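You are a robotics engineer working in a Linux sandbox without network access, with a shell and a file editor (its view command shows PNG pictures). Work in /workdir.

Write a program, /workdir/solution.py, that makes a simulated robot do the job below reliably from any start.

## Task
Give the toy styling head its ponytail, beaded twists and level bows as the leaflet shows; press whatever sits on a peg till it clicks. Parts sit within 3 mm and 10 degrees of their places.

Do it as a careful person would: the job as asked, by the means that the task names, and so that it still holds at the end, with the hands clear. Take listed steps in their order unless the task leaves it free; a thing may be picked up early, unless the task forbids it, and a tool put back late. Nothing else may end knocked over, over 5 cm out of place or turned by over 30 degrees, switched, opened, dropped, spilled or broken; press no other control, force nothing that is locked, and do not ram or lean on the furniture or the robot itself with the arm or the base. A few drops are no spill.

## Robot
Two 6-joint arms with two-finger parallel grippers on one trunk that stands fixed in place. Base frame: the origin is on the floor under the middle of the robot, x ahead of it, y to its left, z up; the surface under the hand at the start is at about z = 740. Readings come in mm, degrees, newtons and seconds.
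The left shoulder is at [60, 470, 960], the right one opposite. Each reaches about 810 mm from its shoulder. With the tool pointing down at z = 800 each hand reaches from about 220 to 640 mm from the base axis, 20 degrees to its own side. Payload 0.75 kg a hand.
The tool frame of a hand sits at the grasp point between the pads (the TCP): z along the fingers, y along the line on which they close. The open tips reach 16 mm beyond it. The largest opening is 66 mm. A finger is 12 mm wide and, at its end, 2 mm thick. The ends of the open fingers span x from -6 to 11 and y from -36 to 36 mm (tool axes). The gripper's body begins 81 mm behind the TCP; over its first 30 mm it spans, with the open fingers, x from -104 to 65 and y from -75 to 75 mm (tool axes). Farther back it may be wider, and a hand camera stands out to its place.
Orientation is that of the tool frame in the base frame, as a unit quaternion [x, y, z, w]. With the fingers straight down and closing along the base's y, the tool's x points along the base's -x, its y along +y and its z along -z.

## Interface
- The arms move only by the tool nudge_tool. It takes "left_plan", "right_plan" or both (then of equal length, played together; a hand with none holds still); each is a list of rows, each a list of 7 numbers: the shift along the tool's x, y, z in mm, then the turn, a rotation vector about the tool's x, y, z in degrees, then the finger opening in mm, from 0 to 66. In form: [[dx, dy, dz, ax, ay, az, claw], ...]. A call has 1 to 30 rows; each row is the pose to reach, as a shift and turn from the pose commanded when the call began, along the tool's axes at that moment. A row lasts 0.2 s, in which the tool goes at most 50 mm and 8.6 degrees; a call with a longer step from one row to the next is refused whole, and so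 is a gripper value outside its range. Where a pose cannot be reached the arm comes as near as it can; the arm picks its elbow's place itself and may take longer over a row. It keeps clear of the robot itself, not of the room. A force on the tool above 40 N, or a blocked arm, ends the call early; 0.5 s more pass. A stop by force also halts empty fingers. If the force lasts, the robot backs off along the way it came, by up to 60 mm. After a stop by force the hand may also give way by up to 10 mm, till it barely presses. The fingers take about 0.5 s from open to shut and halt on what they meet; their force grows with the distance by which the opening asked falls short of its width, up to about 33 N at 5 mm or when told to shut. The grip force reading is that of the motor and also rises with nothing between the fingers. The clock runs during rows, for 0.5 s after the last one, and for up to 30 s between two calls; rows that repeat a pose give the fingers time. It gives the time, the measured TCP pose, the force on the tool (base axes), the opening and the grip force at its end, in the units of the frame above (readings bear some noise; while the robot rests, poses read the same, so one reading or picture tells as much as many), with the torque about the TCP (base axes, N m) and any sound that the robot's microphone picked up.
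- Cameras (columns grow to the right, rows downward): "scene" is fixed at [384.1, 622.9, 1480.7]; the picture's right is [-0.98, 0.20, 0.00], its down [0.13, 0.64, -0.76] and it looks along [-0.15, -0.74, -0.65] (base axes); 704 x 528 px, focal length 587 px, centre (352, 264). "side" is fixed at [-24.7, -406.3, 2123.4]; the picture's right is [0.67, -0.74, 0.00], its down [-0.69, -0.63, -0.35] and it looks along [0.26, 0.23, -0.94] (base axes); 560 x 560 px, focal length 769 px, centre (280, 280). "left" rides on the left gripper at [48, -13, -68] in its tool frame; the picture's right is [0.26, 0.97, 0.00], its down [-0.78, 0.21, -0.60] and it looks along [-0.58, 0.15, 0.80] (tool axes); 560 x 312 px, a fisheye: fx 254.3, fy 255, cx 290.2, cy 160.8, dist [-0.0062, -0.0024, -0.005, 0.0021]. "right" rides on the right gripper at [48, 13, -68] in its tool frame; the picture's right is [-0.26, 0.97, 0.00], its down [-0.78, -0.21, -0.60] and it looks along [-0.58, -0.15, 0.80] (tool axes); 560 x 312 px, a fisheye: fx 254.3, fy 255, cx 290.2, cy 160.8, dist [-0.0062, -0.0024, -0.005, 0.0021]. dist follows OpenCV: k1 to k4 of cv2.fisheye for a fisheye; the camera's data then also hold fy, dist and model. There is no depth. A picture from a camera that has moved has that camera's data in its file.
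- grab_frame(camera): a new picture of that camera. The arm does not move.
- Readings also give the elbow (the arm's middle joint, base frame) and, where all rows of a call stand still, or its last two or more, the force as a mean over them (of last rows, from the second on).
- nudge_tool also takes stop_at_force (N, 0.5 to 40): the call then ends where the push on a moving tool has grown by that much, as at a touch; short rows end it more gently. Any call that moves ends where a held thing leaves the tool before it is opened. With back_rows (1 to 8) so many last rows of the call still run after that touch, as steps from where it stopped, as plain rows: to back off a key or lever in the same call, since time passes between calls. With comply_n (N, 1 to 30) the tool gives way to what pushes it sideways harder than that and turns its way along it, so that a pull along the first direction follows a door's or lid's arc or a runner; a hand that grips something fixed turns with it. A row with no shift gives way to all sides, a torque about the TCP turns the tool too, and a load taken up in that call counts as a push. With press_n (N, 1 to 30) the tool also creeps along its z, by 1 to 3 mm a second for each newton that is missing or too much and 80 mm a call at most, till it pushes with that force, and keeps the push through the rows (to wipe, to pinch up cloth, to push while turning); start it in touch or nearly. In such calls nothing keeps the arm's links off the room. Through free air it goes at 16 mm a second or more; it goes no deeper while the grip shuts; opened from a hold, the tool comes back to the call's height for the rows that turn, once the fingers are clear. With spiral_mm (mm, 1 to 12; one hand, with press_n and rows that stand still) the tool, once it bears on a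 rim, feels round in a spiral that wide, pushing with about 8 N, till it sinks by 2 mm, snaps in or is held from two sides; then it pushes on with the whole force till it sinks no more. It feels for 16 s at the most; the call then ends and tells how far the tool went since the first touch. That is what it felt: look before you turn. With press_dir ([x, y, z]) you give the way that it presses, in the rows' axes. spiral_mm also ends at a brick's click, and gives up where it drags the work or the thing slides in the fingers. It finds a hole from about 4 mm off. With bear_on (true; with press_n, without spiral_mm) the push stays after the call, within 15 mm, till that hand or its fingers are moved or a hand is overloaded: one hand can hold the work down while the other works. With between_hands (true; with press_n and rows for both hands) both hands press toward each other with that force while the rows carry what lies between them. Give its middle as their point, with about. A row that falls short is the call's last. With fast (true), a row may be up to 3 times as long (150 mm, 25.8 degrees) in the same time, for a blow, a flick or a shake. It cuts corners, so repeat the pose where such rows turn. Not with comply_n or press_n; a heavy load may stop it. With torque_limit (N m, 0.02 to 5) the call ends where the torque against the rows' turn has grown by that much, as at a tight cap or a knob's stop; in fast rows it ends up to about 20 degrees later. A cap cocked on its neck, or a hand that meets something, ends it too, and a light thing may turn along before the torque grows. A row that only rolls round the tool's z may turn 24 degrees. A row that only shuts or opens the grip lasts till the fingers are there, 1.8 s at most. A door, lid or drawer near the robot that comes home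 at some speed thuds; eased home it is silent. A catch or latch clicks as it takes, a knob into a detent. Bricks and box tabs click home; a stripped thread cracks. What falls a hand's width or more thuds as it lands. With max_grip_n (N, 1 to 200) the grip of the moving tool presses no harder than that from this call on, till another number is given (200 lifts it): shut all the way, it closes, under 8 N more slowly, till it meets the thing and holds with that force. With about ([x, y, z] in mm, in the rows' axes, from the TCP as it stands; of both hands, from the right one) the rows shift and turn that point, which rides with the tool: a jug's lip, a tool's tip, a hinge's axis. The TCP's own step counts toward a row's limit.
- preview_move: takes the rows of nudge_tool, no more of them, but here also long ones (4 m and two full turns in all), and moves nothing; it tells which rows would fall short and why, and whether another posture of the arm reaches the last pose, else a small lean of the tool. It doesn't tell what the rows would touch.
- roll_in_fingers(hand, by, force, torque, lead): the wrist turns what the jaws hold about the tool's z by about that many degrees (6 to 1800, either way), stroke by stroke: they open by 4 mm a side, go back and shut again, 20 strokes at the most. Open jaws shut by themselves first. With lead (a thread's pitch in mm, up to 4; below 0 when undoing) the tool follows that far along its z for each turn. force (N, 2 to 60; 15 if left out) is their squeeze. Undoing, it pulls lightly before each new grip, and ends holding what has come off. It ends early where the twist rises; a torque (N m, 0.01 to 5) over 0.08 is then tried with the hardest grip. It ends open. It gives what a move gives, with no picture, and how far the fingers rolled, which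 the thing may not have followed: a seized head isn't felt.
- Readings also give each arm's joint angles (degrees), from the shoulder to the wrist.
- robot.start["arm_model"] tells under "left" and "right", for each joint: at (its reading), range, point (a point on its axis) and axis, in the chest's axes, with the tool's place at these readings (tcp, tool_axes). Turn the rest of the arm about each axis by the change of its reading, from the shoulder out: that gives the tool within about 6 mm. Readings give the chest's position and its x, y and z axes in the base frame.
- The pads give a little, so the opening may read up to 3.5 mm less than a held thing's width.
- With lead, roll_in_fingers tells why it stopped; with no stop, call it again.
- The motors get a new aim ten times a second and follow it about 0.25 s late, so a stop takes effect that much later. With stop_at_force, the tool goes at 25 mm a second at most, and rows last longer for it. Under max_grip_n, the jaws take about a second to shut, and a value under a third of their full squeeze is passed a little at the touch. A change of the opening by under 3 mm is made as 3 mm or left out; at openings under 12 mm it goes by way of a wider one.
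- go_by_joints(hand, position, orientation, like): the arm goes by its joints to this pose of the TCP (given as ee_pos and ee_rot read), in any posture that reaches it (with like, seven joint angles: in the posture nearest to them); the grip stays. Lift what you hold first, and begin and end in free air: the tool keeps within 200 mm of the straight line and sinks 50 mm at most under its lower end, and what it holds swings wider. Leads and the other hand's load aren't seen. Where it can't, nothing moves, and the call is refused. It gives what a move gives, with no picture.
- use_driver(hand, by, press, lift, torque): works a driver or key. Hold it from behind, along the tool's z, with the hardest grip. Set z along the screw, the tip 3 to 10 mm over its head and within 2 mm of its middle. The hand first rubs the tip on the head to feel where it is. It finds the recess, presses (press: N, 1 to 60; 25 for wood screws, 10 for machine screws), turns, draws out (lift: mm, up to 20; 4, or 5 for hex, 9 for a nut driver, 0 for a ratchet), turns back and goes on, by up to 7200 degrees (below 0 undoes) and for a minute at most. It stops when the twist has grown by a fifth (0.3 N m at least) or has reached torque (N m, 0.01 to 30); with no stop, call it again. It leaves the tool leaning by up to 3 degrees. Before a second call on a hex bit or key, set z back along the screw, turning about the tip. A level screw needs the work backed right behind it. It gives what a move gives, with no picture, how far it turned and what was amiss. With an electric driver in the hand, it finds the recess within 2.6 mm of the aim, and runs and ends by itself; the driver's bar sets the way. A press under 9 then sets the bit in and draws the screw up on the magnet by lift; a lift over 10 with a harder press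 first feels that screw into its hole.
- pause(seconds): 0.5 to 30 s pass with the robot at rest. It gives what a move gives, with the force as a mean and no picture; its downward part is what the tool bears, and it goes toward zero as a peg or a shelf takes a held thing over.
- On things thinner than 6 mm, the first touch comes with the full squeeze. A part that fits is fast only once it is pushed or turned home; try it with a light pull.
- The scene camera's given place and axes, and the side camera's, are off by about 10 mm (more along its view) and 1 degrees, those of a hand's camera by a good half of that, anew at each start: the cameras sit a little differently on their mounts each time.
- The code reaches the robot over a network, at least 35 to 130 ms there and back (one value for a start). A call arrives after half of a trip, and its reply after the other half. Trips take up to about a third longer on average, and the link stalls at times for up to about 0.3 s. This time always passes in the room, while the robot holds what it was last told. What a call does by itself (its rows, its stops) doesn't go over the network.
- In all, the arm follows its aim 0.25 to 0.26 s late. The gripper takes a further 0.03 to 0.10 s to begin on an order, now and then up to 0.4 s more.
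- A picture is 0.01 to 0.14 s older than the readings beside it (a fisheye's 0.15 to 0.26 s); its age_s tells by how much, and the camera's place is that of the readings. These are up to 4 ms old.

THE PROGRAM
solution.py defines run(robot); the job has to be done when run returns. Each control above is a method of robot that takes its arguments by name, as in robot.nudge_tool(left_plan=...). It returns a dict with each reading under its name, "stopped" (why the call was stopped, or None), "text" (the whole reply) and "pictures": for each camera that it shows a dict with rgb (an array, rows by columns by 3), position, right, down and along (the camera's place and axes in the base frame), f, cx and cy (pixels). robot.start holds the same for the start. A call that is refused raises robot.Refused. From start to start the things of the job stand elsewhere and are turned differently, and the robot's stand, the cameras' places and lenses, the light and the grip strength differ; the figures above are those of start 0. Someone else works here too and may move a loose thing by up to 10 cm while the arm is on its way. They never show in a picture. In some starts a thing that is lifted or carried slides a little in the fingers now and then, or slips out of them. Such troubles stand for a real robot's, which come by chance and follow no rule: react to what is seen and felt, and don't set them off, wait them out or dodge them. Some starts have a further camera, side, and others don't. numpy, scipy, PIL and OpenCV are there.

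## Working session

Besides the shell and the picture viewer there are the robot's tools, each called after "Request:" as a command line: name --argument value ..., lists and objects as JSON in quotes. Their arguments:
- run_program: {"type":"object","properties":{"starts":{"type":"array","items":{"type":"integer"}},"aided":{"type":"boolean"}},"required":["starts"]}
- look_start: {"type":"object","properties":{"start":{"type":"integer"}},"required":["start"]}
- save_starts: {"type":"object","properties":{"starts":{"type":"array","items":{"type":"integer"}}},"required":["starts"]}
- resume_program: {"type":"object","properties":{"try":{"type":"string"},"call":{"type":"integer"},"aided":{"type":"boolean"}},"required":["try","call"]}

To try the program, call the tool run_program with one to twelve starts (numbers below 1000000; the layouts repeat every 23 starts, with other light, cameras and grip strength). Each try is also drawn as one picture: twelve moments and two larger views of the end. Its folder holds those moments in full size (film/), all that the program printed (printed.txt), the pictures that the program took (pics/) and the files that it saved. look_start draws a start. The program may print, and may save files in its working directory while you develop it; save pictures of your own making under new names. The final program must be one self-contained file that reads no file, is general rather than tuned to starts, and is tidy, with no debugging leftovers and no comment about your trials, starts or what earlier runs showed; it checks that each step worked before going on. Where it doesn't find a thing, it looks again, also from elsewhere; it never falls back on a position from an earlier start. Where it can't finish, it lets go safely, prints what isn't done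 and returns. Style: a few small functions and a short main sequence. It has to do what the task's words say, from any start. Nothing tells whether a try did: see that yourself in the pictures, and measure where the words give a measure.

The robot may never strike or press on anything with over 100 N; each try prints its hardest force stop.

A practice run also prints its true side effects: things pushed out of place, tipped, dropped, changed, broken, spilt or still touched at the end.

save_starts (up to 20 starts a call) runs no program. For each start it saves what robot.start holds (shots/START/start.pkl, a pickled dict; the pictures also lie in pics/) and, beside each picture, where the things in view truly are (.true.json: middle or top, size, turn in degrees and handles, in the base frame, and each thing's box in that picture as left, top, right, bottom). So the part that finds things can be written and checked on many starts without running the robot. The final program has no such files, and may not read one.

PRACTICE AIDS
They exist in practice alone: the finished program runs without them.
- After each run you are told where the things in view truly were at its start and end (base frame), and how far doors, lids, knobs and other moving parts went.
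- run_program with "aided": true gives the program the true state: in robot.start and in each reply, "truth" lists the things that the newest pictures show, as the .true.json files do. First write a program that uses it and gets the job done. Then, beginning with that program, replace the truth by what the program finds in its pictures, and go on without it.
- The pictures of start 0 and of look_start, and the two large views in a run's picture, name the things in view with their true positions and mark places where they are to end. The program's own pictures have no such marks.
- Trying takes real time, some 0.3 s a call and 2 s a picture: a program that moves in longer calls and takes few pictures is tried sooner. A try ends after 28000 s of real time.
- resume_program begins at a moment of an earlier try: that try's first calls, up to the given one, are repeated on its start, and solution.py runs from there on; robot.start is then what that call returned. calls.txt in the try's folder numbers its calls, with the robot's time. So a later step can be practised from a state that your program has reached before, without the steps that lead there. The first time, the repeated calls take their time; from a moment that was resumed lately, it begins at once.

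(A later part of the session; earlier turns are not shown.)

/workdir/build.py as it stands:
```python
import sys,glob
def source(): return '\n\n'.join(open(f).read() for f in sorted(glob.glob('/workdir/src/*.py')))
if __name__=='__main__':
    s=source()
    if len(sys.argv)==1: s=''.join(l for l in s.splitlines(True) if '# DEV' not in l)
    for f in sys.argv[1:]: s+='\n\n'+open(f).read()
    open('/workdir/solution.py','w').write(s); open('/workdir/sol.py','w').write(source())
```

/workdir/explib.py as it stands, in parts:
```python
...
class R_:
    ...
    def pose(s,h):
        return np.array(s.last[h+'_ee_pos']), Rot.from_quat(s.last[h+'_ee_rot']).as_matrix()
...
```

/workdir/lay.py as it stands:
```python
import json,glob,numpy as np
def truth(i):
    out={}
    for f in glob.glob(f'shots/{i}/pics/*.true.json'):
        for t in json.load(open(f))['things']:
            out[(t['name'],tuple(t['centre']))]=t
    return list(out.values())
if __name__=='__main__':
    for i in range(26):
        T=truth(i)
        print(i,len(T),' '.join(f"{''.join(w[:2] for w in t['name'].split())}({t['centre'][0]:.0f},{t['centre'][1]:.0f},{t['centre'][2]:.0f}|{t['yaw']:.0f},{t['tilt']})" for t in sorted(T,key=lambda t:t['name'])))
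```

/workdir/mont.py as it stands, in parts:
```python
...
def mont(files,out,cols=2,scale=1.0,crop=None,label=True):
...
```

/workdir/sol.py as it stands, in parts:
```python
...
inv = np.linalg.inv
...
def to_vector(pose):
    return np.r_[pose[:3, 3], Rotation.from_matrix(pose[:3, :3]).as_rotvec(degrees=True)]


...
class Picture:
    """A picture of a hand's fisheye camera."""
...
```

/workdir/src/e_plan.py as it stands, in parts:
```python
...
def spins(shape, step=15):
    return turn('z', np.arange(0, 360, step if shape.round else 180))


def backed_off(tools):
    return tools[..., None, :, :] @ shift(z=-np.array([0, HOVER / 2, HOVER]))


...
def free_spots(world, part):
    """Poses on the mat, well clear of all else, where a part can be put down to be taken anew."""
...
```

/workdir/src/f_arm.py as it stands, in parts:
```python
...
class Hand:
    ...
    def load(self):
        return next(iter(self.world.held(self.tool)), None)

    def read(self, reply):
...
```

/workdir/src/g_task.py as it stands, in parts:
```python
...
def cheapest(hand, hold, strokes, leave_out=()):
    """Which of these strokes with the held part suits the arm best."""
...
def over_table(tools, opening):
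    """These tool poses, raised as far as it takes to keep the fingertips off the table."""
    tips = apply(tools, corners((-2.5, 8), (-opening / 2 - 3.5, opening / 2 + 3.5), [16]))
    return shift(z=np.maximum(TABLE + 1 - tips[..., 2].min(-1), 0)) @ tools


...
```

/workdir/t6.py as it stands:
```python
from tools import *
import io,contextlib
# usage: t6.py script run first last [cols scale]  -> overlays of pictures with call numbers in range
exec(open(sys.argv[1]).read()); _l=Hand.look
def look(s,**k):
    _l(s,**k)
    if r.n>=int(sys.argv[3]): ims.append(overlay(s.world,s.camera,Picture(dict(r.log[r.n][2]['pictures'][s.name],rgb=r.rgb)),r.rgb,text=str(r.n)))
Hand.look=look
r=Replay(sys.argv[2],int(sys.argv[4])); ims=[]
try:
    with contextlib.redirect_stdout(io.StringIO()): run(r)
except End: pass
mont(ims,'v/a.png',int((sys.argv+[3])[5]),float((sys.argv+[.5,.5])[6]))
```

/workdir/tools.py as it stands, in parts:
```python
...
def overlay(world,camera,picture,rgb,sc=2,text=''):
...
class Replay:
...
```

```bash
cd /workdir && sed -i 's/def look(s,\*\*k):/def look(s,*a):/; s/_l(s,\*\*k)/_l(s,*a)/' t6.py && cat > t11.py <<'E'
from tools import *
class U(pickle.Unpickler):
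    def find_class(s,m,n): return globals()[n] if m in('tools','__main__') else super().find_class(m,n)
f=U(open('state.pkl','rb')).load(); h=f.hand; r=Replay('12'); h.robot=r; ims=[]
for n in (179,181,183):
    h.read(r.log[n-1][2]); r.n=n-1; t=time.time(); p0=f.part.pose; h.look(); print(time.time()-t,f.part.fit,to_vector(f.part.pose@inv(p0)).round(1))
    ims.append(overlay(h.world,h.camera,Picture(dict(r.log[r.n][2]['pictures'][h.name],rgb=r.rgb)),r.rgb,text=str(r.n)))
mont(ims,'v/a.png',3,.5)
t=time.time(); sp=free_spots(h.world,f.part); spots=(np.array(sp)[:,None]@spins(f.part.shape,30)).reshape(-1,4,4)
k=cheapest(h,f.hold,backed_off(over_table(spots@inv(f.part.pose),f.hold.opening))); print(len(spots),spots[k][:3,3],time.time()-t)
E
python3 t11.py
```

```text
   swivel 0.3 0.81 -36.0
0.36907482147216797 0.9753237 [  8.7  -0.2  -2.    0.2 -35.1   1. ]
0.14507532119750977 0.96280986 [ 0.  -0.1 -0.  -0.   0.   0.1]
0.14296627044677734 0.9876837 [-0.1 -0.   0.  -0.1  0.2  0.1]
1152 [ 420.85 -138.55  750.2 ] 0.08506417274475098
```

View /workdir/v/a.png

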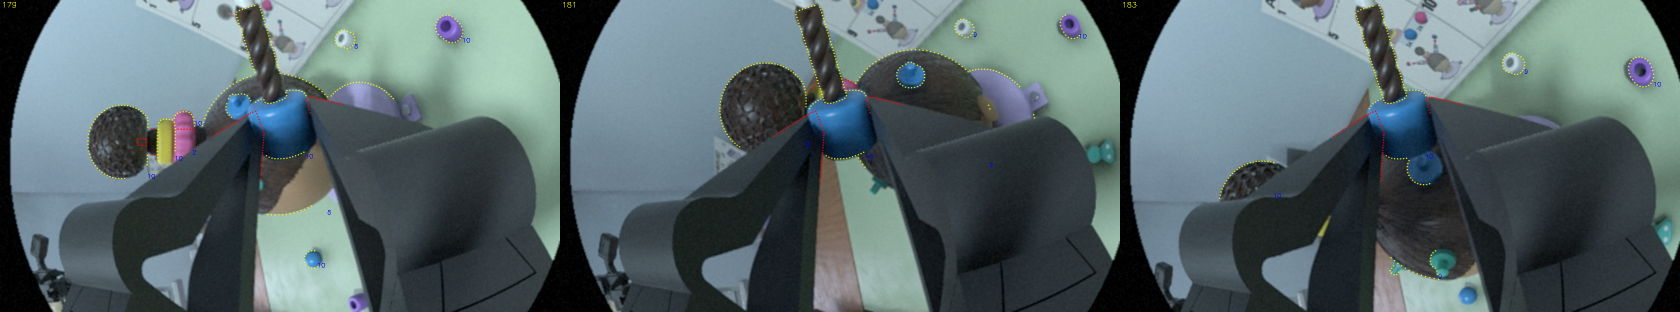

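Request:
run_program --starts '[21,0,2,4]'

```text
start 21: the program ran to its end; ended at 796 s after 420 calls; force stops 0; side effects: none; picture: runs/015_start21/film.png
truly, at the start (base frame, mm): pink toy scrunchie middle [368.0, -184.0, 747.0], turned 6.0 degrees; yellow ponytail ring middle [422.0, 256.0, 746.0], turned -23.0 degrees; white hair bead middle [542.0, 5.0, 748.0], turned 154.0 degrees; purple hair bead middle [259.0, 94.0, 748.0], turned 75.0 degrees; white hair bead middle [549.0, 275.0, 748.0], turned 62.0 degrees; purple hair bead middle [464.0, -100.0, 748.0], turned -60.0 degrees; ponytail stem middle [309.0, -35.0, 751.0], turned 1.0 degrees; curly hair puff middle [424.0, 172.0, 763.0], turned -14.0 degrees; pink banded hair twist middle [438.0, 340.0, 750.0], turned 85.0 degrees; pink ball bobble middle [316.0, 22.0, 751.0], turned 113.0 degrees; blue banded hair twist middle [461.0, -61.0, 750.0], turned -101.0 degrees; blue ball bobble middle [316.0, 168.0, 751.0], turned 61.0 degrees; green toy bow middle [518.0, 141.0, 748.0], turned 158.0 degrees; green toy bow middle [355.0, -61.0, 748.0], turned -104.0 degrees
truly, at the end (base frame, mm): pink toy scrunchie middle [428.0, 49.0, 916.0], turned -131.0 degrees; yellow ponytail ring middle [428.0, 48.0, 930.0], turned -174.0 degrees; white hair bead middle [542.0, 5.0, 748.0], turned 154.0 degrees; purple hair bead middle [259.0, 94.0, 748.0], turned 75.0 degrees; white hair bead middle [549.0, 275.0, 748.0], turned 62.0 degrees; purple hair bead middle [464.0, -100.0, 748.0], turned -60.0 degrees; ponytail stem middle [428.0, 49.0, 928.0], turned -163.0 degrees; curly hair puff middle [428.0, 49.0, 968.0], turned 120.0 degrees; pink banded hair twist middle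 [440.0, 115.0, 903.0], turned 39.0 degrees; pink ball bobble middle [316.0, 22.0, 751.0], turned 113.0 degrees; blue banded hair twist middle [440.0, -16.0, 903.0], turned -128.0 degrees; blue ball bobble middle [316.0, 168.0, 751.0], turned 61.0 degrees; green toy bow middle [518.0, 141.0, 748.0], turned 158.0 degrees; green toy bow middle [355.0, -61.0, 748.0], turned -104.0 degrees; white round brick middle [288.0, -510.0, 752.0], turned 84.0 degrees; white two-by-two brick middle [357.0, -514.0, 752.0], turned 86.0 degrees
Not done: white bead, white bead, purple bead, purple bead, pink bobble, blue bobble, bow, bow. The white bead: it kept going wrong. calls 420 real 685 cpu 40

start 0: the program ran to its end; ended at 534 s after 362 calls; force stops 1, the hardest at 40 N; side effects: none; picture: runs/015_start0/film.png
truly, at the start (base frame, mm): pink toy scrunchie middle [296.0, -195.0, 747.0], turned -14.0 degrees; yellow ponytail ring middle [496.0, 11.0, 746.0], turned 81.0 degrees; white hair bead middle [263.0, -292.0, 748.0], turned 105.0 degrees; purple hair bead middle [262.0, 87.0, 748.0], turned -123.0 degrees; white hair bead middle [310.0, 126.0, 748.0], turned 135.0 degrees; purple hair bead middle [237.0, -44.0, 748.0], turned 88.0 degrees; ponytail stem middle [479.0, -156.0, 751.0], turned -60.0 degrees; curly hair puff middle [384.0, -245.0, 763.0], turned -83.0 degrees; pink banded hair twist middle [365.0, 158.0, 750.0], turned -110.0 degrees; pink ball bobble middle [435.0, 192.0, 751.0], turned 39.0 degrees; blue banded hair twist middle [430.0, -347.0, 750.0], turned -166.0 degrees; blue ball bobble middle [348.0, -4.0, 751.0], turned 139.0 degrees; green toy bow middle [523.0, 153.0, 748.0], turned -62.0 degrees; green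 toy bow middle [356.0, -359.0, 748.0], turned 78.0 degrees
truly, at the end (base frame, mm): pink toy scrunchie middle [378.0, -100.0, 916.0], turned -163.0 degrees; yellow ponytail ring middle [378.0, -101.0, 930.0], turned 82.0 degrees; white hair bead middle [389.0, -164.0, 899.0], turned 151.0 degrees; purple hair bead middle [242.0, 101.0, 748.0], turned -125.0 degrees; white hair bead middle [390.0, -38.0, 899.0], turned 63.0 degrees; purple hair bead middle [237.0, -44.0, 748.0], turned 88.0 degrees; ponytail stem middle [378.0, -101.0, 928.0], turned 72.0 degrees; curly hair puff middle [378.0, -101.0, 968.0], turned 68.0 degrees; pink banded hair twist middle [390.0, -35.0, 903.0], turned 60.0 degrees; pink ball bobble middle [435.0, 192.0, 751.0], turned 39.0 degrees; blue banded hair twist middle [390.0, -166.0, 903.0], turned -171.0 degrees; blue ball bobble middle [348.0, -4.0, 751.0], turned 139.0 degrees; green toy bow middle [523.0, 153.0, 748.0], turned -62.0 degrees; green toy bow middle [356.0, -359.0, 748.0], turned 78.0 degrees; floral chest drawer middle [348.0, 497.0, 780.0], turned -87.0 degrees; white two-by-two brick middle [307.0, -664.0, 752.0], turned 86.0 degrees
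Not done: purple bead, purple bead, pink bobble, blue bobble, bow, bow. The purple bead: it kept going wrong. calls 362 real 500 cpu 26

start 2: the program ran to its end; ended at 594 s after 311 calls; force stops 0; side effects: none; picture: runs/015_start2/film.png
truly, at the start (base frame, mm): pink toy scrunchie middle [397.0, -394.0, 747.0], turned -177.0 degrees; yellow ponytail ring middle [530.0, -152.0, 746.0], turned 33.0 degrees; white hair bead middle [359.0, -338.0, 748.0], turned 147.0 degrees; purple hair bead middle [325.0, -22.0, 748.0], turned -63.0 degrees; white hair bead middle [259.0, -285.0, 748.0], turned -79.0 degrees; purple hair bead middle [257.0, -213.0, 748.0], turned 156.0 degrees; ponytail stem middle [537.0, -262.0, 751.0], turned 179.0 degrees; curly hair puff middle [445.0, -283.0, 763.0], turned -85.0 degrees; pink banded hair twist middle [340.0, -86.0, 750.0], turned 92.0 degrees; pink ball bobble middle [356.0, 60.0, 751.0], turned 162.0 degrees; blue banded hair twist middle [497.0, -420.0, 750.0], turned 73.0 degrees; blue ball bobble middle [355.0, -195.0, 751.0], turned -14.0 degrees; green toy bow middle [501.0, -28.0, 748.0], turned -160.0 degrees; green toy bow middle [302.0, -381.0, 748.0], turned -22.0 degrees
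truly, at the end (base frame, mm): pink toy scrunchie middle [427.0, -151.0, 916.0], turned 108.0 degrees; yellow ponytail ring middle [428.0, -151.0, 930.0], turned -43.0 degrees; white hair bead middle [359.0, -338.0, 748.0], turned 147.0 degrees; purple hair bead middle [325.0, -22.0, 748.0], turned -63.0 degrees; white hair bead middle [259.0, -285.0, 748.0], turned -79.0 degrees; purple hair bead middle [257.0, -213.0, 748.0], turned 156.0 degrees; ponytail stem middle [428.0, -151.0, 928.0], turned 45.0 degrees; curly hair puff middle [428.0, -151.0, 968.0], turned -130.0 degrees; pink banded hair twist middle [440.0, -85.0, 903.0], turned -179.0 degrees; pink ball bobble middle [356.0, 60.0, 751.0], turned 162.0 degrees; blue banded hair twist middle [440.0, -217.0, 903.0], turned -39.0 degrees; blue ball bobble middle [355.0, -195.0, 751.0], turned -14.0 degrees; green toy bow middle [501.0, -28.0, 748.0], turned -160.0 degrees; green toy bow middle [302.0, -381.0, 748.0], turned -22.0 degrees; floral chest drawer middle [398.0, 447.0, 780.0], turned -87.0 degrees; floral chest drawer middle [398.0, 537.0, 780.0], turned -95.0 degrees
Not done: white bead, white bead, purple bead, purple bead, pink bobble, blue bobble, bow, bow. The white bead: it kept going wrong. calls 311 real 483 cpu 36

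start 4: the program ran to its end; ended at 354 s after 197 calls; force stops 2, the hardest at 66 N; side effects: none; picture: runs/015_start4/film.png
truly, at the start (base frame, mm): pink toy scrunchie middle [265.0, -75.0, 747.0], turned 134.0 degrees; yellow ponytail ring middle [309.0, 221.0, 746.0], turned -120.0 degrees; white hair bead middle [505.0, -223.0, 748.0], turned -169.0 degrees; purple hair bead middle [308.0, 109.0, 748.0], turned -87.0 degrees; white hair bead middle [488.0, 135.0, 748.0], turned 52.0 degrees; purple hair bead middle [307.0, -272.0, 748.0], turned 114.0 degrees; ponytail stem middle [431.0, 189.0, 751.0], turned -155.0 degrees; curly hair puff middle [408.0, -154.0, 763.0], turned -121.0 degrees; pink banded hair twist middle [578.0, 273.0, 750.0], turned 33.0 degrees; pink ball bobble middle [279.0, 156.0, 751.0], turned 15.0 degrees; blue banded hair twist middle [337.0, 81.0, 750.0], turned 144.0 degrees; blue ball bobble middle [557.0, -88.0, 751.0], turned -94.0 degrees; green toy bow middle [365.0, 200.0, 748.0], turned -104.0 degrees; green toy bow middle [438.0, -243.0, 748.0], turned -25.0 degrees
truly, at the end (base frame, mm): pink toy scrunchie middle [266.0, 156.0, 758.0], turned 74.0 degrees; yellow ponytail ring middle [309.0, 221.0, 746.0], turned -120.0 degrees; white hair bead middle [505.0, -223.0, 748.0], turned -169.0 degrees; purple hair bead middle [308.0, 109.0, 748.0], turned -87.0 degrees; white hair bead middle [488.0, 135.0, 748.0], turned 52.0 degrees; purple hair bead middle [307.0, -272.0, 748.0], turned 114.0 degrees; ponytail stem middle [428.0, -1.0, 928.0], turned 0.0 degrees; curly hair puff middle [408.0, -154.0, 763.0], turned -121.0 degrees; pink banded hair twist middle [578.0, 273.0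, 750.0], turned 33.0 degrees; pink ball bobble middle [281.0, 157.0, 751.0], turned 13.0 degrees; blue banded hair twist middle [337.0, 81.0, 750.0], turned 144.0 degrees; blue ball bobble middle [557.0, -88.0, 751.0], turned -94.0 degrees; green toy bow middle [365.0, 200.0, 748.0], turned -104.0 degrees; green toy bow middle [438.0, -243.0, 748.0], turned -25.0 degrees; white round brick middle [288.0, -561.0, 752.0], turned 84.0 degrees; white two-by-two brick middle [357.0, -564.0, 752.0], turned 86.0 degrees
Not done: scrunchie, ring, puff, pink twist, blue twist, white bead, white bead, purple bead, purple bead, pink bobble, blue bobble, bow, bow. The scrunchie: it is nowhere to be seen. calls 197 real 276 cpu 15
```

```bash
cd /workdir; for s in 21 0; do echo == $s; cut -c1-230 runs/015_start$s/notes.txt | awk '!(length($0)==0)' | head -90; done
```

```text
== 21
stem right 1.0 tilt 90  # 11
   at [-0.3 -0.2 -0.2] fit 0.55 gap -0.8 held 0.91 [-0.6 -0.  -0.6] [-0.  1. -0.]
   swivel 0.31 0.4 -54.0
   swivel 0.57 0.57 6.0
   swivel 0.46 0.48 6.0
   fit 0.55 1.00 lined -0.0,0.4,11.2 p-1.4,0.3,3.2 down -0.8,-0.7,3.3 15N(17) -1.5,-0.7,1.8 tool [ 1.8  0.1 -1.9]
   left 0.59 0.80 [-0.   0.1 -0.1 -0.3 -0.2  0. ]
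scrunchie right 0.6 tilt 36  # 40
   at [0.3 0.6 1.3] fit 1.00 gap -2.2 held 1.00 [ 0.1 -0.2  0.1] [-0. -0. -0.]
   fit 0.92 0.00 lined -0.5,0.7,45.5 down -0.2,0.5,-0.4 tool [-0.2  0.7 -0.1]
   left 0.93 0.91 [-0.2  0.4  0.  -0.3 -0.  -0. ]
ring left 0.9 tilt 20  # 68
   at [ 0.1 -0.9 -0.7] fit 1.00 gap -1.7 held 1.00 [ 0.1 -0.1  0.4] [0. 0. 0.]
   fit 1.00 0.00 lined -0.1,-0.6,30.4 down -0.5,1.0,2.2 tool [ 1.8 -0.  -1.9]
   left 1.00 1.00 [ 0.4  0.5  0.1 -0.2  0.  -0. ]
puff left 0.3 tilt 28  # 94
   at [-0.   0.8  0.9] fit 0.93 gap -3.2 held 0.99 [-0.2 -0.  -0.1] [ 0. -0.  0.]
   fit 1.00 0.00 lined 1.0,-0.0,10.2 down -0.7,-0.2,1.3 15N(15) 0.2,-0.6,0.4 tool [ 0.4 -0.5 -0.2]
   left 0.96 0.53 [ 0.  -0.   0.   0.5  0.1  0. ]
pink twist left 1.5 tilt 50  # 119
   at [-0.4 -0.6  0. ] fit 0.60 gap -0.9 held 0.68 [-0.3  0.2  0.3] [ 0. -0.  0.]
   swivel 0.44 0.44 0.0
   swivel 0.41 0.43 -54.0
   swivel 0.47 0.47 0.0
   fit 0.51 0.70 lined -0.1,0.2,11.9 down -0.7,0.3,1.6 20N(20) -0.7,0.3,0.3 tool [-0.4 -0.  -0.9]
   left 0.70 1.17 [-0.3 -0.2 -0.2 -0.6  0.2  0.3]
blue twist right 5.9 tilt 61  # 145
   swivel 0.58 0.75 -12.0
   at [0.1 1.4 1.7] fit 0.67 gap -0.3 held 0.72 [-4.5 -0.9 -0.7] [ -0. -13.  -1.]
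   fit 0.64 0.98 lined 0.5,0.6,11.7 X3.6,2.0,11.3 X2.4,2.1,11.1 X1.9,0.1,10.8 X0.5,2.9,10.8 X4.6,1.1,11.4 X-1.7,-1.0,6.1 X5.6,5.1,9.9 X4.9,-1.1,9.7 X-1.0,3.2,9.4 X6.9,2.9,9.9
   fit 0.78 0.95 lined -0.3,-0.3,10.2 X4.6,1.5,9.7 X3.4,1.7,9.7 X2.1,-1.5,9.6 X0.9,2.8,9.6 X5.1,0.0,9.7 down -1.1,-0.5,2.6 15N(17) -1.4,-0.2,0.8 tool [ 1.1  0.6 -2.2]
   left 0.88 0.96 [-0.1 -0.1 -0.2  0.8 -0.   0.1]
white bead right 5.2 tilt -44 relay # 231
white bead: the part is no longer where it was
white bead right 5.7 tilt -50 relay # 259
white bead: the part is no longer where it was
white bead right 5.7 tilt -50 relay # 285
white bead: the part is no longer where it was
white bead right 5.2 tilt -44 relay # 311
white bead: the part is no longer where it was
white bead right 5.9 tilt -50 relay # 337
white bead: the part is no longer where it was
white bead right 5.8 tilt -50 relay # 363
white bead: the part is no longer where it was
white bead right 5.9 tilt -50 relay # 389
white bead: the part is no longer where it was
white bead right 5.5 tilt -44 relay # 415
white bead: the part is no longer where it was
Not done: white bead, white bead, purple bead, purple bead, pink bobble, blue bobble, bow, bow. The white bead: it kept going wrong.
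== 0
stem right 2.6 tilt 90  # 21
   at [-0.4 -0.5 -0. ] fit 0.81 gap -0.8 held 0.84 [-1.5  0.7  1.5] [-0. -2.  1.]
   fit 0.70 0.00 lined 0.3,0.2,10.7 down -0.0,0.2,2.2 15N(18) 0.1,0.4,0.7 tool [ 0.7 -0.4 -0.3]
   left 0.77 0.83 [-0.  -0.  -0.  -0.4 -0.1 -0. ]
scrunchie right 0.8 tilt 28  # 48
   at [-0.2 -1.2 -0.1] fit 1.00 gap -1.4 held 1.00 [-0.1  0.3  0. ] [-0. -1.  0.]
   fit 1.00 0.00 lined -0.2,-0.4,47.2 down -0.3,-0.8,2.2 tool [ 0.5 -0.7 -2.2]
   left 0.99 1.00 [-0.3 -0.3  0.  -0.3 -0.1  0. ]
ring left 2.2 tilt 36  # 76
   at [ 0.1 -0.5  0.1] fit 1.00 gap -0.5 held 1.00 [-0.2  0.2  0.6] [0. 0. 0.]
   fit 1.00 0.00 lined -0.7,0.2,30.0 down 0.4,0.2,1.5 tool [ 1.1  0.3 -1.3]
   left 1.00 1.00 [-0.3 -0.4  0.1  0.2 -0.1 -0. ]
puff right 0.2 tilt 28  # 104
   at [ 0.1 -0.1 -0.5] fit 0.99 gap -2.8 held 0.99 [-0.2 -0.2  0.1] [-0. -0. -0.]
   fit 1.00 0.00 lined 0.7,0.0,10.1 down -0.2,-0.3,2.4 15N(17) -0.4,0.4,1.1 tool [ 0.7  0.3 -0.8]
   left 1.00 0.54 [ 0.  -0.   0.   0.3  0.1  0. ]
pink twist left 1.3 tilt 50  # 128
   at [-0.2 -0.2  1.3] fit 0.52 gap -0.8 held 0.69 [-0.6  0.   0.7] [ 0. -0.  0.]
   fit 0.72 0.75 lined -0.5,-0.1,11.4 down -0.6,0.9,1.1 20N(17) -0.9,0.9,-1.0 tool [-0.6 -0.6 -0.2]
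   left 0.90 1.08 [-0.1 -0.  -0.1  0.1 -0.1 -0.1]
blue twist right 3.5 tilt 75  # 157
   at [-0.9 -0.4 -0.2] fit 0.97 gap -0.6 held 0.97 [-0.7 -0.1  0.1] [-0. -1. -0.]
   fit 0.78 1.00 lined -0.2,0.5,11.2 X0.1,0.1,7.6 X3.3,0.5,8.6 X2.4,-2.2,8.5 down -0.5,0.7,1.3 10N(11) -0.6,0.4,0.1 tool [-0.2 -0.5 -0.7]
   left 0.83 1.08 [-0.1 -0.2 -0.2  0.1  0.1 -0.1]
white bead left 0.2 tilt 20  # 194
   at [-0.3 -0.5 -1. ] fit 1.00 gap -0.8 held 1.00 [ 0.  -0.   0.6] [-0.  0. -0.]
   fit 0.89 0.99 lined 0.4,-1.1,44.3 p-0.1,-0.9,30.7 down 0.8,0.4,1.5 tool [-0.   0.7 -1.7]
   left 0.97 1.00 [-0.3  0.4  0.1 -0.3 -0.3 -0. ]
white bead right 0.2 tilt 20  # 224
   at [ 0.2 -0.7  0.3] fit 1.00 gap -0.8 held 1.00 [0.5 0.3 0.4] [-0. -2. -0.]
   fit 0.97 0.98 lined 0.7,-0.2,45.0 X0.6,-0.5,35.5 X0.1,-0.1,35.0 X0.1,-1.6,35.8 down -0.0,0.6,2.2 tool [ 0.4  0.7 -2.6]
   left 1.00 1.00 [-0.1 -0.2  0.1  1.2 -0.2  0. ]
purple bead left 0.2 tilt 28  # 261
# 265 nudge None left hand out of reach, approached as far as the arm can: row 3 (row 3: the arm would meet the robot's body; short by 12.0 mm and 0.0 degrees)
# 269 nudge None left hand out of reach, approached as far as the arm can: row 1 (row 1: the arm would meet the robot's body; short by 9.0 mm and 0.0 degrees)
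   at [  0.8  -0.4 -30.2] fit 1.00 gap -20.0
purple bead: the fingers did not close on the part as meant
purple bead left 0.2 tilt 28  # 275
# 282 nudge None left hand out of reach, approached as far as the arm can: row 4 (row 4: the arm would meet the robot's body; short by 8.0 mm and 0.0 degrees)
   at [  7.1   3.3 -27.9] fit 1.00 gap -20.0
purple bead: the fingers did not close on the part as meant
purple bead left 0.2 tilt 28  # 288
# 295 nudge None left hand out of reach, approached as far as the arm can: row 8 (row 8: the arm would meet the robot's body; short by 3.0 mm and 0.0 degrees)
   at [ 10.3   3.  -25.9] fit 1.00 gap -20.0
purple bead: the fingers did not close on the part as meant
purple bead left 0.2 tilt 28  # 301
# 302 nudge None left hand out of reach, approached as far as the arm can: row 2 (row 2: joint 5 at its end (1 is at the shoulder); short by 5.0 mm and 0.0 degrees)
# 304 nudge None left hand out of reach, approached as far as the arm can: row 1 (row 1: joint 5 at its end (1 is at the shoulder); short by 14.0 mm and 1.0 degrees)
# 305 nudge None left hand out of reach, approached as far as the arm can: row 1 (row 1: joint 5 at its end (1 is at the shoulder); short by 13.0 mm and 1.0 degrees)
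# 306 nudge None left hand out of reach, approached as far as the arm can: row 1 (row 1: joint 5 at its end (1 is at the shoulder); short by 14.0 mm and 1.0 degrees)
# 308 nudge None left hand out of reach, approached as far as the arm can: row 1 (row 1: joint 5 at its end (1 is at the shoulder); short by 14.0 mm and 1.0 degrees)
# 310 nudge None left hand out of reach, approached as far as the arm can: row 3 (row 3: joint 5 at its end (1 is at the shoulder); short by 15.0 mm and 1.0 degrees)
# 311 nudge None left hand out of reach, approached as far as the arm can: row 1 (row 1: joint 5 at its end (1 is at the shoulder); short by 14.0 mm and 1.0 degrees)
   at [  -5.3   -0.7 -140.2] fit 1.00 gap -20.0
# 315 nudge None left hand out of reach, approached as far as the arm can: row 1 (row 1: joint 5 at its end (1 is at the shoulder); short by 15.0 mm and 1.0 degrees)
purple bead: the fingers did not close on the part as meant
purple bead left 0.2 tilt 28  # 315
# 318 nudge  the force on the tool passed its limit at 40 N (the reading left hand out of reach, approached as far as the arm can: row 4 (row 4: the arm would meet the robot's body; short by 6.0 mm and 1.0 degrees)
# 319 nudge None left hand out of reach, approached as far as the arm can: row 4 (row 4: the arm would meet the robot's body; short by 16.0 mm and 1.0 degrees)
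purple bead: the part is no longer where it was
purple bead left 0.2 tilt 28  # 321
# 325 nudge None left hand out of reach, approached as far as the arm can: row 2 (row 2: the arm would meet the robot's body; short by 5.0 mm and 0.0 degrees)
# 326 nudge None left hand out of reach, approached as far as the arm can: row 1 (row 1: the arm would meet the robot's body; short by 11.0 mm and 4.0 degrees)
# 329 nudge None left hand out of reach, approached as far as the arm can: row 1 (row 1: the arm would meet the robot's body; short by 14.0 mm and 2.0 degrees)
   at [  4.3   2.5 -12.6] fit 1.00 gap -20.0
purple bead: the fingers did not close on the part as meant
purple bead left 0.2 tilt 28  # 335
# 343 nudge None left hand out of reach, approached as far as the arm can: row 3 (row 3: the arm would meet the robot's body; short by 11.0 mm and 1.0 degrees)
   at [26.1  9.2 -6.4] fit 1.00 gap -20.0
purple bead: the fingers did not close on the part as meant
purple bead left 0.2 tilt 28  # 348
# 351 nudge None left hand out of reach, approached as far as the arm can: row 5 (row 5: the arm would meet the robot's body; short by 8.0 mm and 1.0 degrees)
# 355 nudge None left hand out of reach, approached as far as the arm can: row 5 (row 5: the arm would meet the robot's body; short by 8.0 mm and 1.0 degrees)
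   at [ 29.5  10.7 -27.9] fit 1.00 gap -20.0
purple bead: the fingers did not close on the part as meant
Not done: purple bead, purple bead, pink bobble, blue bobble, bow, bow. The purple bead: it kept going wrong.
```

```bash
cd /workdir; for s in 2 4; do echo == $s; cut -c1-190 runs/015_start$s/notes.txt | head -70; done
```

```text
== 2
stem right 0.8 tilt 90  # 23
   at [-0.6  0.3 -0. ] fit 0.56 gap -0.9 held 0.96 [-0.5  0.1  0.3] [0. 0. 0.]
   swivel 0.5 0.5 0.0
   swivel 0.57 0.57 0.0
   swivel 0.56 0.56 0.0
   swivel 0.48 0.49 -6.0
   fit 0.58 0.00 lined -0.3,-0.2,10.8 down -1.5,0.2,2.3 15N(15) -1.4,0.6,0.6 tool [ 0.7 -0.6 -1.7]
   left 0.78 0.83 [-0.   0.1  0.1 -0.5  0.1 -0. ]
scrunchie right 0.3 tilt 28  # 51
   at [-0.3 -0.1 -0.5] fit 1.00 gap -1.4 held 1.00 [ 0.3 -0.   0.1] [-0.  0. -0.]
   fit 0.99 0.00 lined -0.3,-0.0,44.1 down -0.2,0.0,0.3 tool [ 0.3 -0.3 -0.4]
   left 0.98 1.00 [ 0.  -0.2  0.  -0.3 -0.1  0. ]
ring right 5.8 tilt -28  # 78
   at [-0.   0.8  1.3] fit 1.00 gap -0.5 held 1.00 [ 0.2 -0.3  0.4] [-0.  0.  0.]
   fit 1.00 0.52 lined -0.3,0.6,31.5 down 0.5,0.1,1.1 tool [-0.4 -0.5 -1.1]
   left 0.80 0.93 [-0.1 -0.1  0.1 -0.3  0.2 -0. ]
puff right 0.2 tilt 28  # 104
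   at [-1.2 -0.1 -0.6] fit 0.75 gap -2.9 held 0.99 [ 0.2 -0.  -0.1] [ 0. -1.  0.]
   fit 0.99 0.00 lined 0.5,-0.3,10.1 down 0.8,0.4,1.4 15N(16) 0.5,-0.1,-0.2 tool [-0.4 -0.  -0.1]
   left 1.00 0.59 [ 0.1 -0.   0.   0.4  0.2  0. ]
pink twist left 2.4 tilt 50  # 126
   at [-0.7 -0.4 -0.1] fit 0.60 gap -0.8 held 0.75 [-0.2  0.1 -0.1] [ 0. -0.  0.]
   swivel 0.56 0.56 0.0
   swivel 0.54 0.57 -6.0
   fit 0.60 0.93 lined 0.6,-0.2,10.2 p-0.1,0.6,5.8 down 1.0,0.0,1.8 15N(15) 0.2,0.4,0.5 tool [ 0.5 -0.4 -0.6]
   left 0.78 1.12 [0.1 0.2 0.  0.2 0.6 0.4]
blue twist right 1.1 tilt 50  # 154
   swivel 0.48 0.55 -12.0
   at [ 0.6 -0.5  0.6] fit 0.32 gap -1.0 held 0.49 [-0.6 -0.   0.9] [ 0. -1.  0.]
   route -1.0
   swivel 0.59 0.59 -0.0
   swivel 0.51 0.54 -6.0
   swivel 0.57 0.57 -0.0
   fit 0.55 0.77 lined -0.9,0.4,11.3 down -0.3,-0.2,2.0 20N(20) -1.0,-1.0,0.1 tool [-0.4  0.7 -0.7]
   left 0.72 1.12 [-0.1 -0.1 -0.   0.3 -0.4 -0.3]
white bead right 3.8 tilt 10 relay # 183
# 184 nudge None right hand out of reach, approached as far as the arm can: row 20 (row 20: the arm would meet the robot's body; short by 7.0 mm and 6.0 degrees)
# 187 nudge None right hand out of reach, approached as far as the arm can: row 1 (row 1: the arm would meet the robot's body; short by 14.0 mm and 2.0 degrees)
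# 188 nudge None right hand out of reach, approached as far as the arm can: row 1 (row 1: the arm would meet the robot's body; short by 13.0 mm and 2.0 degrees)
# 189 nudge None right hand out of reach, approached as far as the arm can: row 1 (row 1: the arm would meet the robot's body; short by 13.0 mm and 2.0 degrees)
# 191 nudge None right hand out of reach, approached as far as the arm can: row 1 (row 1: the arm would meet the robot's body; short by 13.0 mm and 2.0 degrees)
# 192 nudge None right hand out of reach, approached as far as the arm can: row 1 (row 1: the arm would meet the robot's body; short by 15.0 mm and 2.0 degrees)
# 193 nudge None right hand out of reach, approached as far as the arm can: row 1 (row 1: the arm would meet the robot's body; short by 15.0 mm and 2.0 degrees)
   at [ 96.3   7.4 -62.5] fit 0.89 gap -20.0
# 197 nudge None right hand out of reach, approached as far as the arm can: row 1 (row 1: the arm would meet the robot's body; short by 11.0 mm and 1.0 degrees)
white bead: the fingers did not close on the part as meant
white bead right 3.8 tilt 10 relay # 197
# 198 nudge None right hand out of reach, approached as far as the arm can: row 1 (row 1: the arm would meet the robot's body; short by 22.0 mm and 0.0 degrees)
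# 200 nudge None right hand out of reach, approached as far as the arm can: row 1 (row 1: the arm would meet the robot's body; short by 14.0 mm and 2.0 degrees)
# 201 nudge None right hand out of reach, approached as far as the arm can: row 1 (row 1: the arm would meet the robot's body; short by 13.0 mm and 2.0 degrees)
# 202 nudge None right hand out of reach, approached as far as the arm can: row 1 (row 1: the arm would meet the robot's body; short by 13.0 mm and 2.0 degrees)
# 204 nudge None right hand out of reach, approached as far as the arm can: row 1 (row 1: the arm would meet the robot's body; short by 13.0 mm and 2.0 degrees)
# 205 nudge None right hand out of reach, approached as far as the arm can: row 1 (row 1: the arm would meet the robot's body; short by 14.0 mm and 2.0 degrees)
# 206 nudge None right hand out of reach, approached as far as the arm can: row 1 (row 1: the arm would meet the robot's body; short by 16.0 mm and 2.0 degrees)
   at [ 96.6   7.9 -63.9] fit 0.92 gap -20.0
# 210 nudge None right hand out of reach, approached as far as the arm can: row 1 (row 1: the arm would meet the robot's body; short by 12.0 mm and 2.0 degrees)
white bead: the fingers did not close on the part as meant
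white bead right 3.8 tilt 10 relay # 210
# 211 nudge None right hand out of reach, approached as far as the arm can: row 1 (row 1: the arm would meet the robot's body; short by 24.0 mm and 0.0 degrees)
# 213 nudge None right hand out of reach, approached as far as the arm can: row 1 (row 1: the arm would meet the robot's body; short by 15.0 mm and 2.0 degrees)
# 214 nudge None right hand out of reach, approached as far as the arm can: row 1 (row 1: the arm would meet the robot's body; short by 14.0 mm and 2.0 degrees)
# 215 nudge None right hand out of reach, approached as far as the arm can: row 1 (row 1: the arm would meet the robot's body; short by 14.0 mm and 2.0 degrees)
# 217 nudge None right hand out of reach, approached as far as the arm can: row 1 (row 1: the arm would meet the robot's body; short by 13.0 mm and 2.0 degrees)
# 218 nudge None right hand out of reach, approached as far as the arm can: row 21 (row 21: the arm would meet the robot's body; short by 9.0 mm and 1.0 degrees)
   at [108.6   9.6 -72.9] fit 0.93 gap -20.0
white bead: the fingers did not close on the part as meant
white bead right 3.8 tilt 10 relay # 223
# 224 nudge None right hand out of reach, approached as far as the arm can: row 4 (row 4: joint 5 at its end (1 is at the shoulder); short by 18.0 mm and 2.0 degrees)
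# 226 nudge None right hand out of reach, approached as far as the arm can: row 1 (row 1: joint 5 at its end (1 is at the shoulder); short by 13.0 mm and 2.0 degrees)
# 227 nudge None right hand out of reach, approached as far as the arm can: row 1 (row 1: joint 5 at its end (1 is at the shoulder); short by 14.0 mm and 1.0 degrees)
== 4
stem left 0.9 tilt 90  # 9
   at [-0.   0.4  0.8] fit 0.95 gap -0.8 held 0.80 [-1.1  0.2  0.2] [0. 1. 0.]
   swivel 0.26 0.33 -30.0
   swivel 0.56 0.59 6.0
   swivel 0.49 0.52 6.0
   fit 0.57 0.00 lined 0.3,0.1,11.4 X-0.4,0.6,9.1 X0.1,1.8,10.2 p-1.4,0.2,2.9 down -1.1,0.2,3.1 15N(19) -0.9,0.7,1.7 tool [ 1.5 -0.7 -0.9]
   left 0.69 0.81 [ 0.  -0.   0.1  0.4 -0.1  0. ]
scrunchie right 0.5 tilt 28  # 43
# 47 nudge None right hand out of reach, approached as far as the arm can: row 2 (row 2: the arm would meet the robot's body; short by 9.0 mm and 1.0 degrees)
# 48 nudge None right hand out of reach, approached as far as the arm can: row 2 (row 2: the arm would meet the robot's body; short by 3.0 mm and 0.0 degrees)
# 49 nudge None right hand out of reach, approached as far as the arm can: row 2 (row 2: the arm would meet the robot's body; short by 3.0 mm and 0.0 degrees)
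# 51 nudge None right hand out of reach, approached as far as the arm can: row 3 (row 3: the arm would meet the robot's body; short by 13.0 mm and 1.0 degrees)
# 53 nudge None right hand out of reach, approached as far as the arm can: row 6 (row 6: the arm would meet the robot's body; short by 3.0 mm and 0.0 degrees)
   at [ -1.6  -5.  -47.5] fit 1.00 gap -45.0
scrunchie: the fingers did not close on the part as meant
scrunchie right 0.5 tilt 28  # 57
# 64 nudge None right hand out of reach, approached as far as the arm can: row 5 (row 5: the arm would meet the robot's body; short by 11.0 mm and 1.0 degrees)
   at [  3.8  -2.9 -41.9] fit 1.00 gap -45.0
scrunchie: the fingers did not close on the part as meant
scrunchie right 0.5 tilt 28  # 70
# 71 nudge None right hand out of reach, approached as far as the arm can: row 3 (row 3: joint 5 at its end (1 is at the shoulder); short by 18.0 mm and 1.0 degrees)
# 73 nudge None right hand out of reach, approached as far as the arm can: row 1 (row 1: joint 5 at its end (1 is at the shoulder); short by 13.0 mm and 1.0 degrees)
   at [  2.2   3.9 -75.2] fit 1.00 gap -45.0
# 84 nudge None right hand out of reach, approached as far as the arm can: row 11 (row 11: joint 5 at its end (1 is at the shoulder); short by 12.0 mm and 0.0 degrees
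scrunchie: the fingers did not close on the part as meant
scrunchie right 0.5 tilt 28  # 84
# 85 nudge None right hand out of reach, approached as far as the arm can: row 1 (row 1: joint 5 at its end (1 is at the shoulder); short by 34.0 mm and 2.0 degrees)
# 87 nudge None right hand out of reach, approached as far as the arm can: row 1 (row 1: joint 5 at its end (1 is at the shoulder); short by 12.0 mm and 1.0 degrees)
# 89 nudge None right hand out of reach, approached as far as the arm can: row 2 (row 2: joint 5 at its end (1 is at the shoulder); short by 6.0 mm and 0.0 degrees)
# 91 nudge None right hand out of reach, approached as far as the arm can: row 1 (row 1: joint 5 at its end (1 is at the shoulder); short by 14.0 mm and 1.0 degrees)
# 94 nudge None right hand out of reach, approached as far as the arm can: row 4 (row 4: joint 5 at its end (1 is at the shoulder); short by 7.0 mm and 1.0 degrees)
# 95 nudge None right hand out of reach, approached as far as the arm can: row 1 (row 1: joint 5 at its end (1 is at the shoulder); short by 14.0 mm and 1.0 degrees)
# 97 nudge None right hand out of reach, approached as far as the arm can: row 5 (row 5: joint 5 at its end (1 is at the shoulder); short by 11.0 mm and 1.0 degrees)
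   at [ -32.    31.9 -164.1] fit 1.00 gap -45.0
# 101 nudge None right hand out of reach, approached as far as the arm can: row 1 (row 1: joint 5 at its end (1 is at the shoulder); short by 14.0 mm and 2.0 degrees)
scrunchie: the fingers did not close on the part as meant
scrunchie right 0.5 tilt 28  # 101
# 102 nudge  the force on the tool passed its limit at 45 N (the reading
# 107 nudge None right hand out of reach, approached as far as the arm can: row 2 (row 2: the arm would meet the robot's body; short by 4.0 mm and 0.0 degrees)
# 110 nudge  the force on the tool passed its limit at 66 N (the reading
# 111 nudge None right hand out of reach, approached as far as the arm can: row 2 (row 2: the arm would meet the robot's body; short by 7.0 mm and 1.0 degrees)
   at [ 8.8 -8.3  5.5] fit 1.00 gap -3.9 held 1.00 [-0.6  0.8  0.1] [0. 1. 0.]
# 118 nudge  the held thing left the tool heard: thud
scrunchie: the part slipped out of the fingers
Not done: scrunchie, ring, puff, pink twist, blue twist, white bead, white bead, purple bead, purple bead, pink bobble, blue bobble, bow, bow. The scrunchie: it is nowhere to be seen.
```

```bash
cd /workdir && python3 t6.py empty.py 15:21 231 258 3 0.55
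```

```text
(no output)
```

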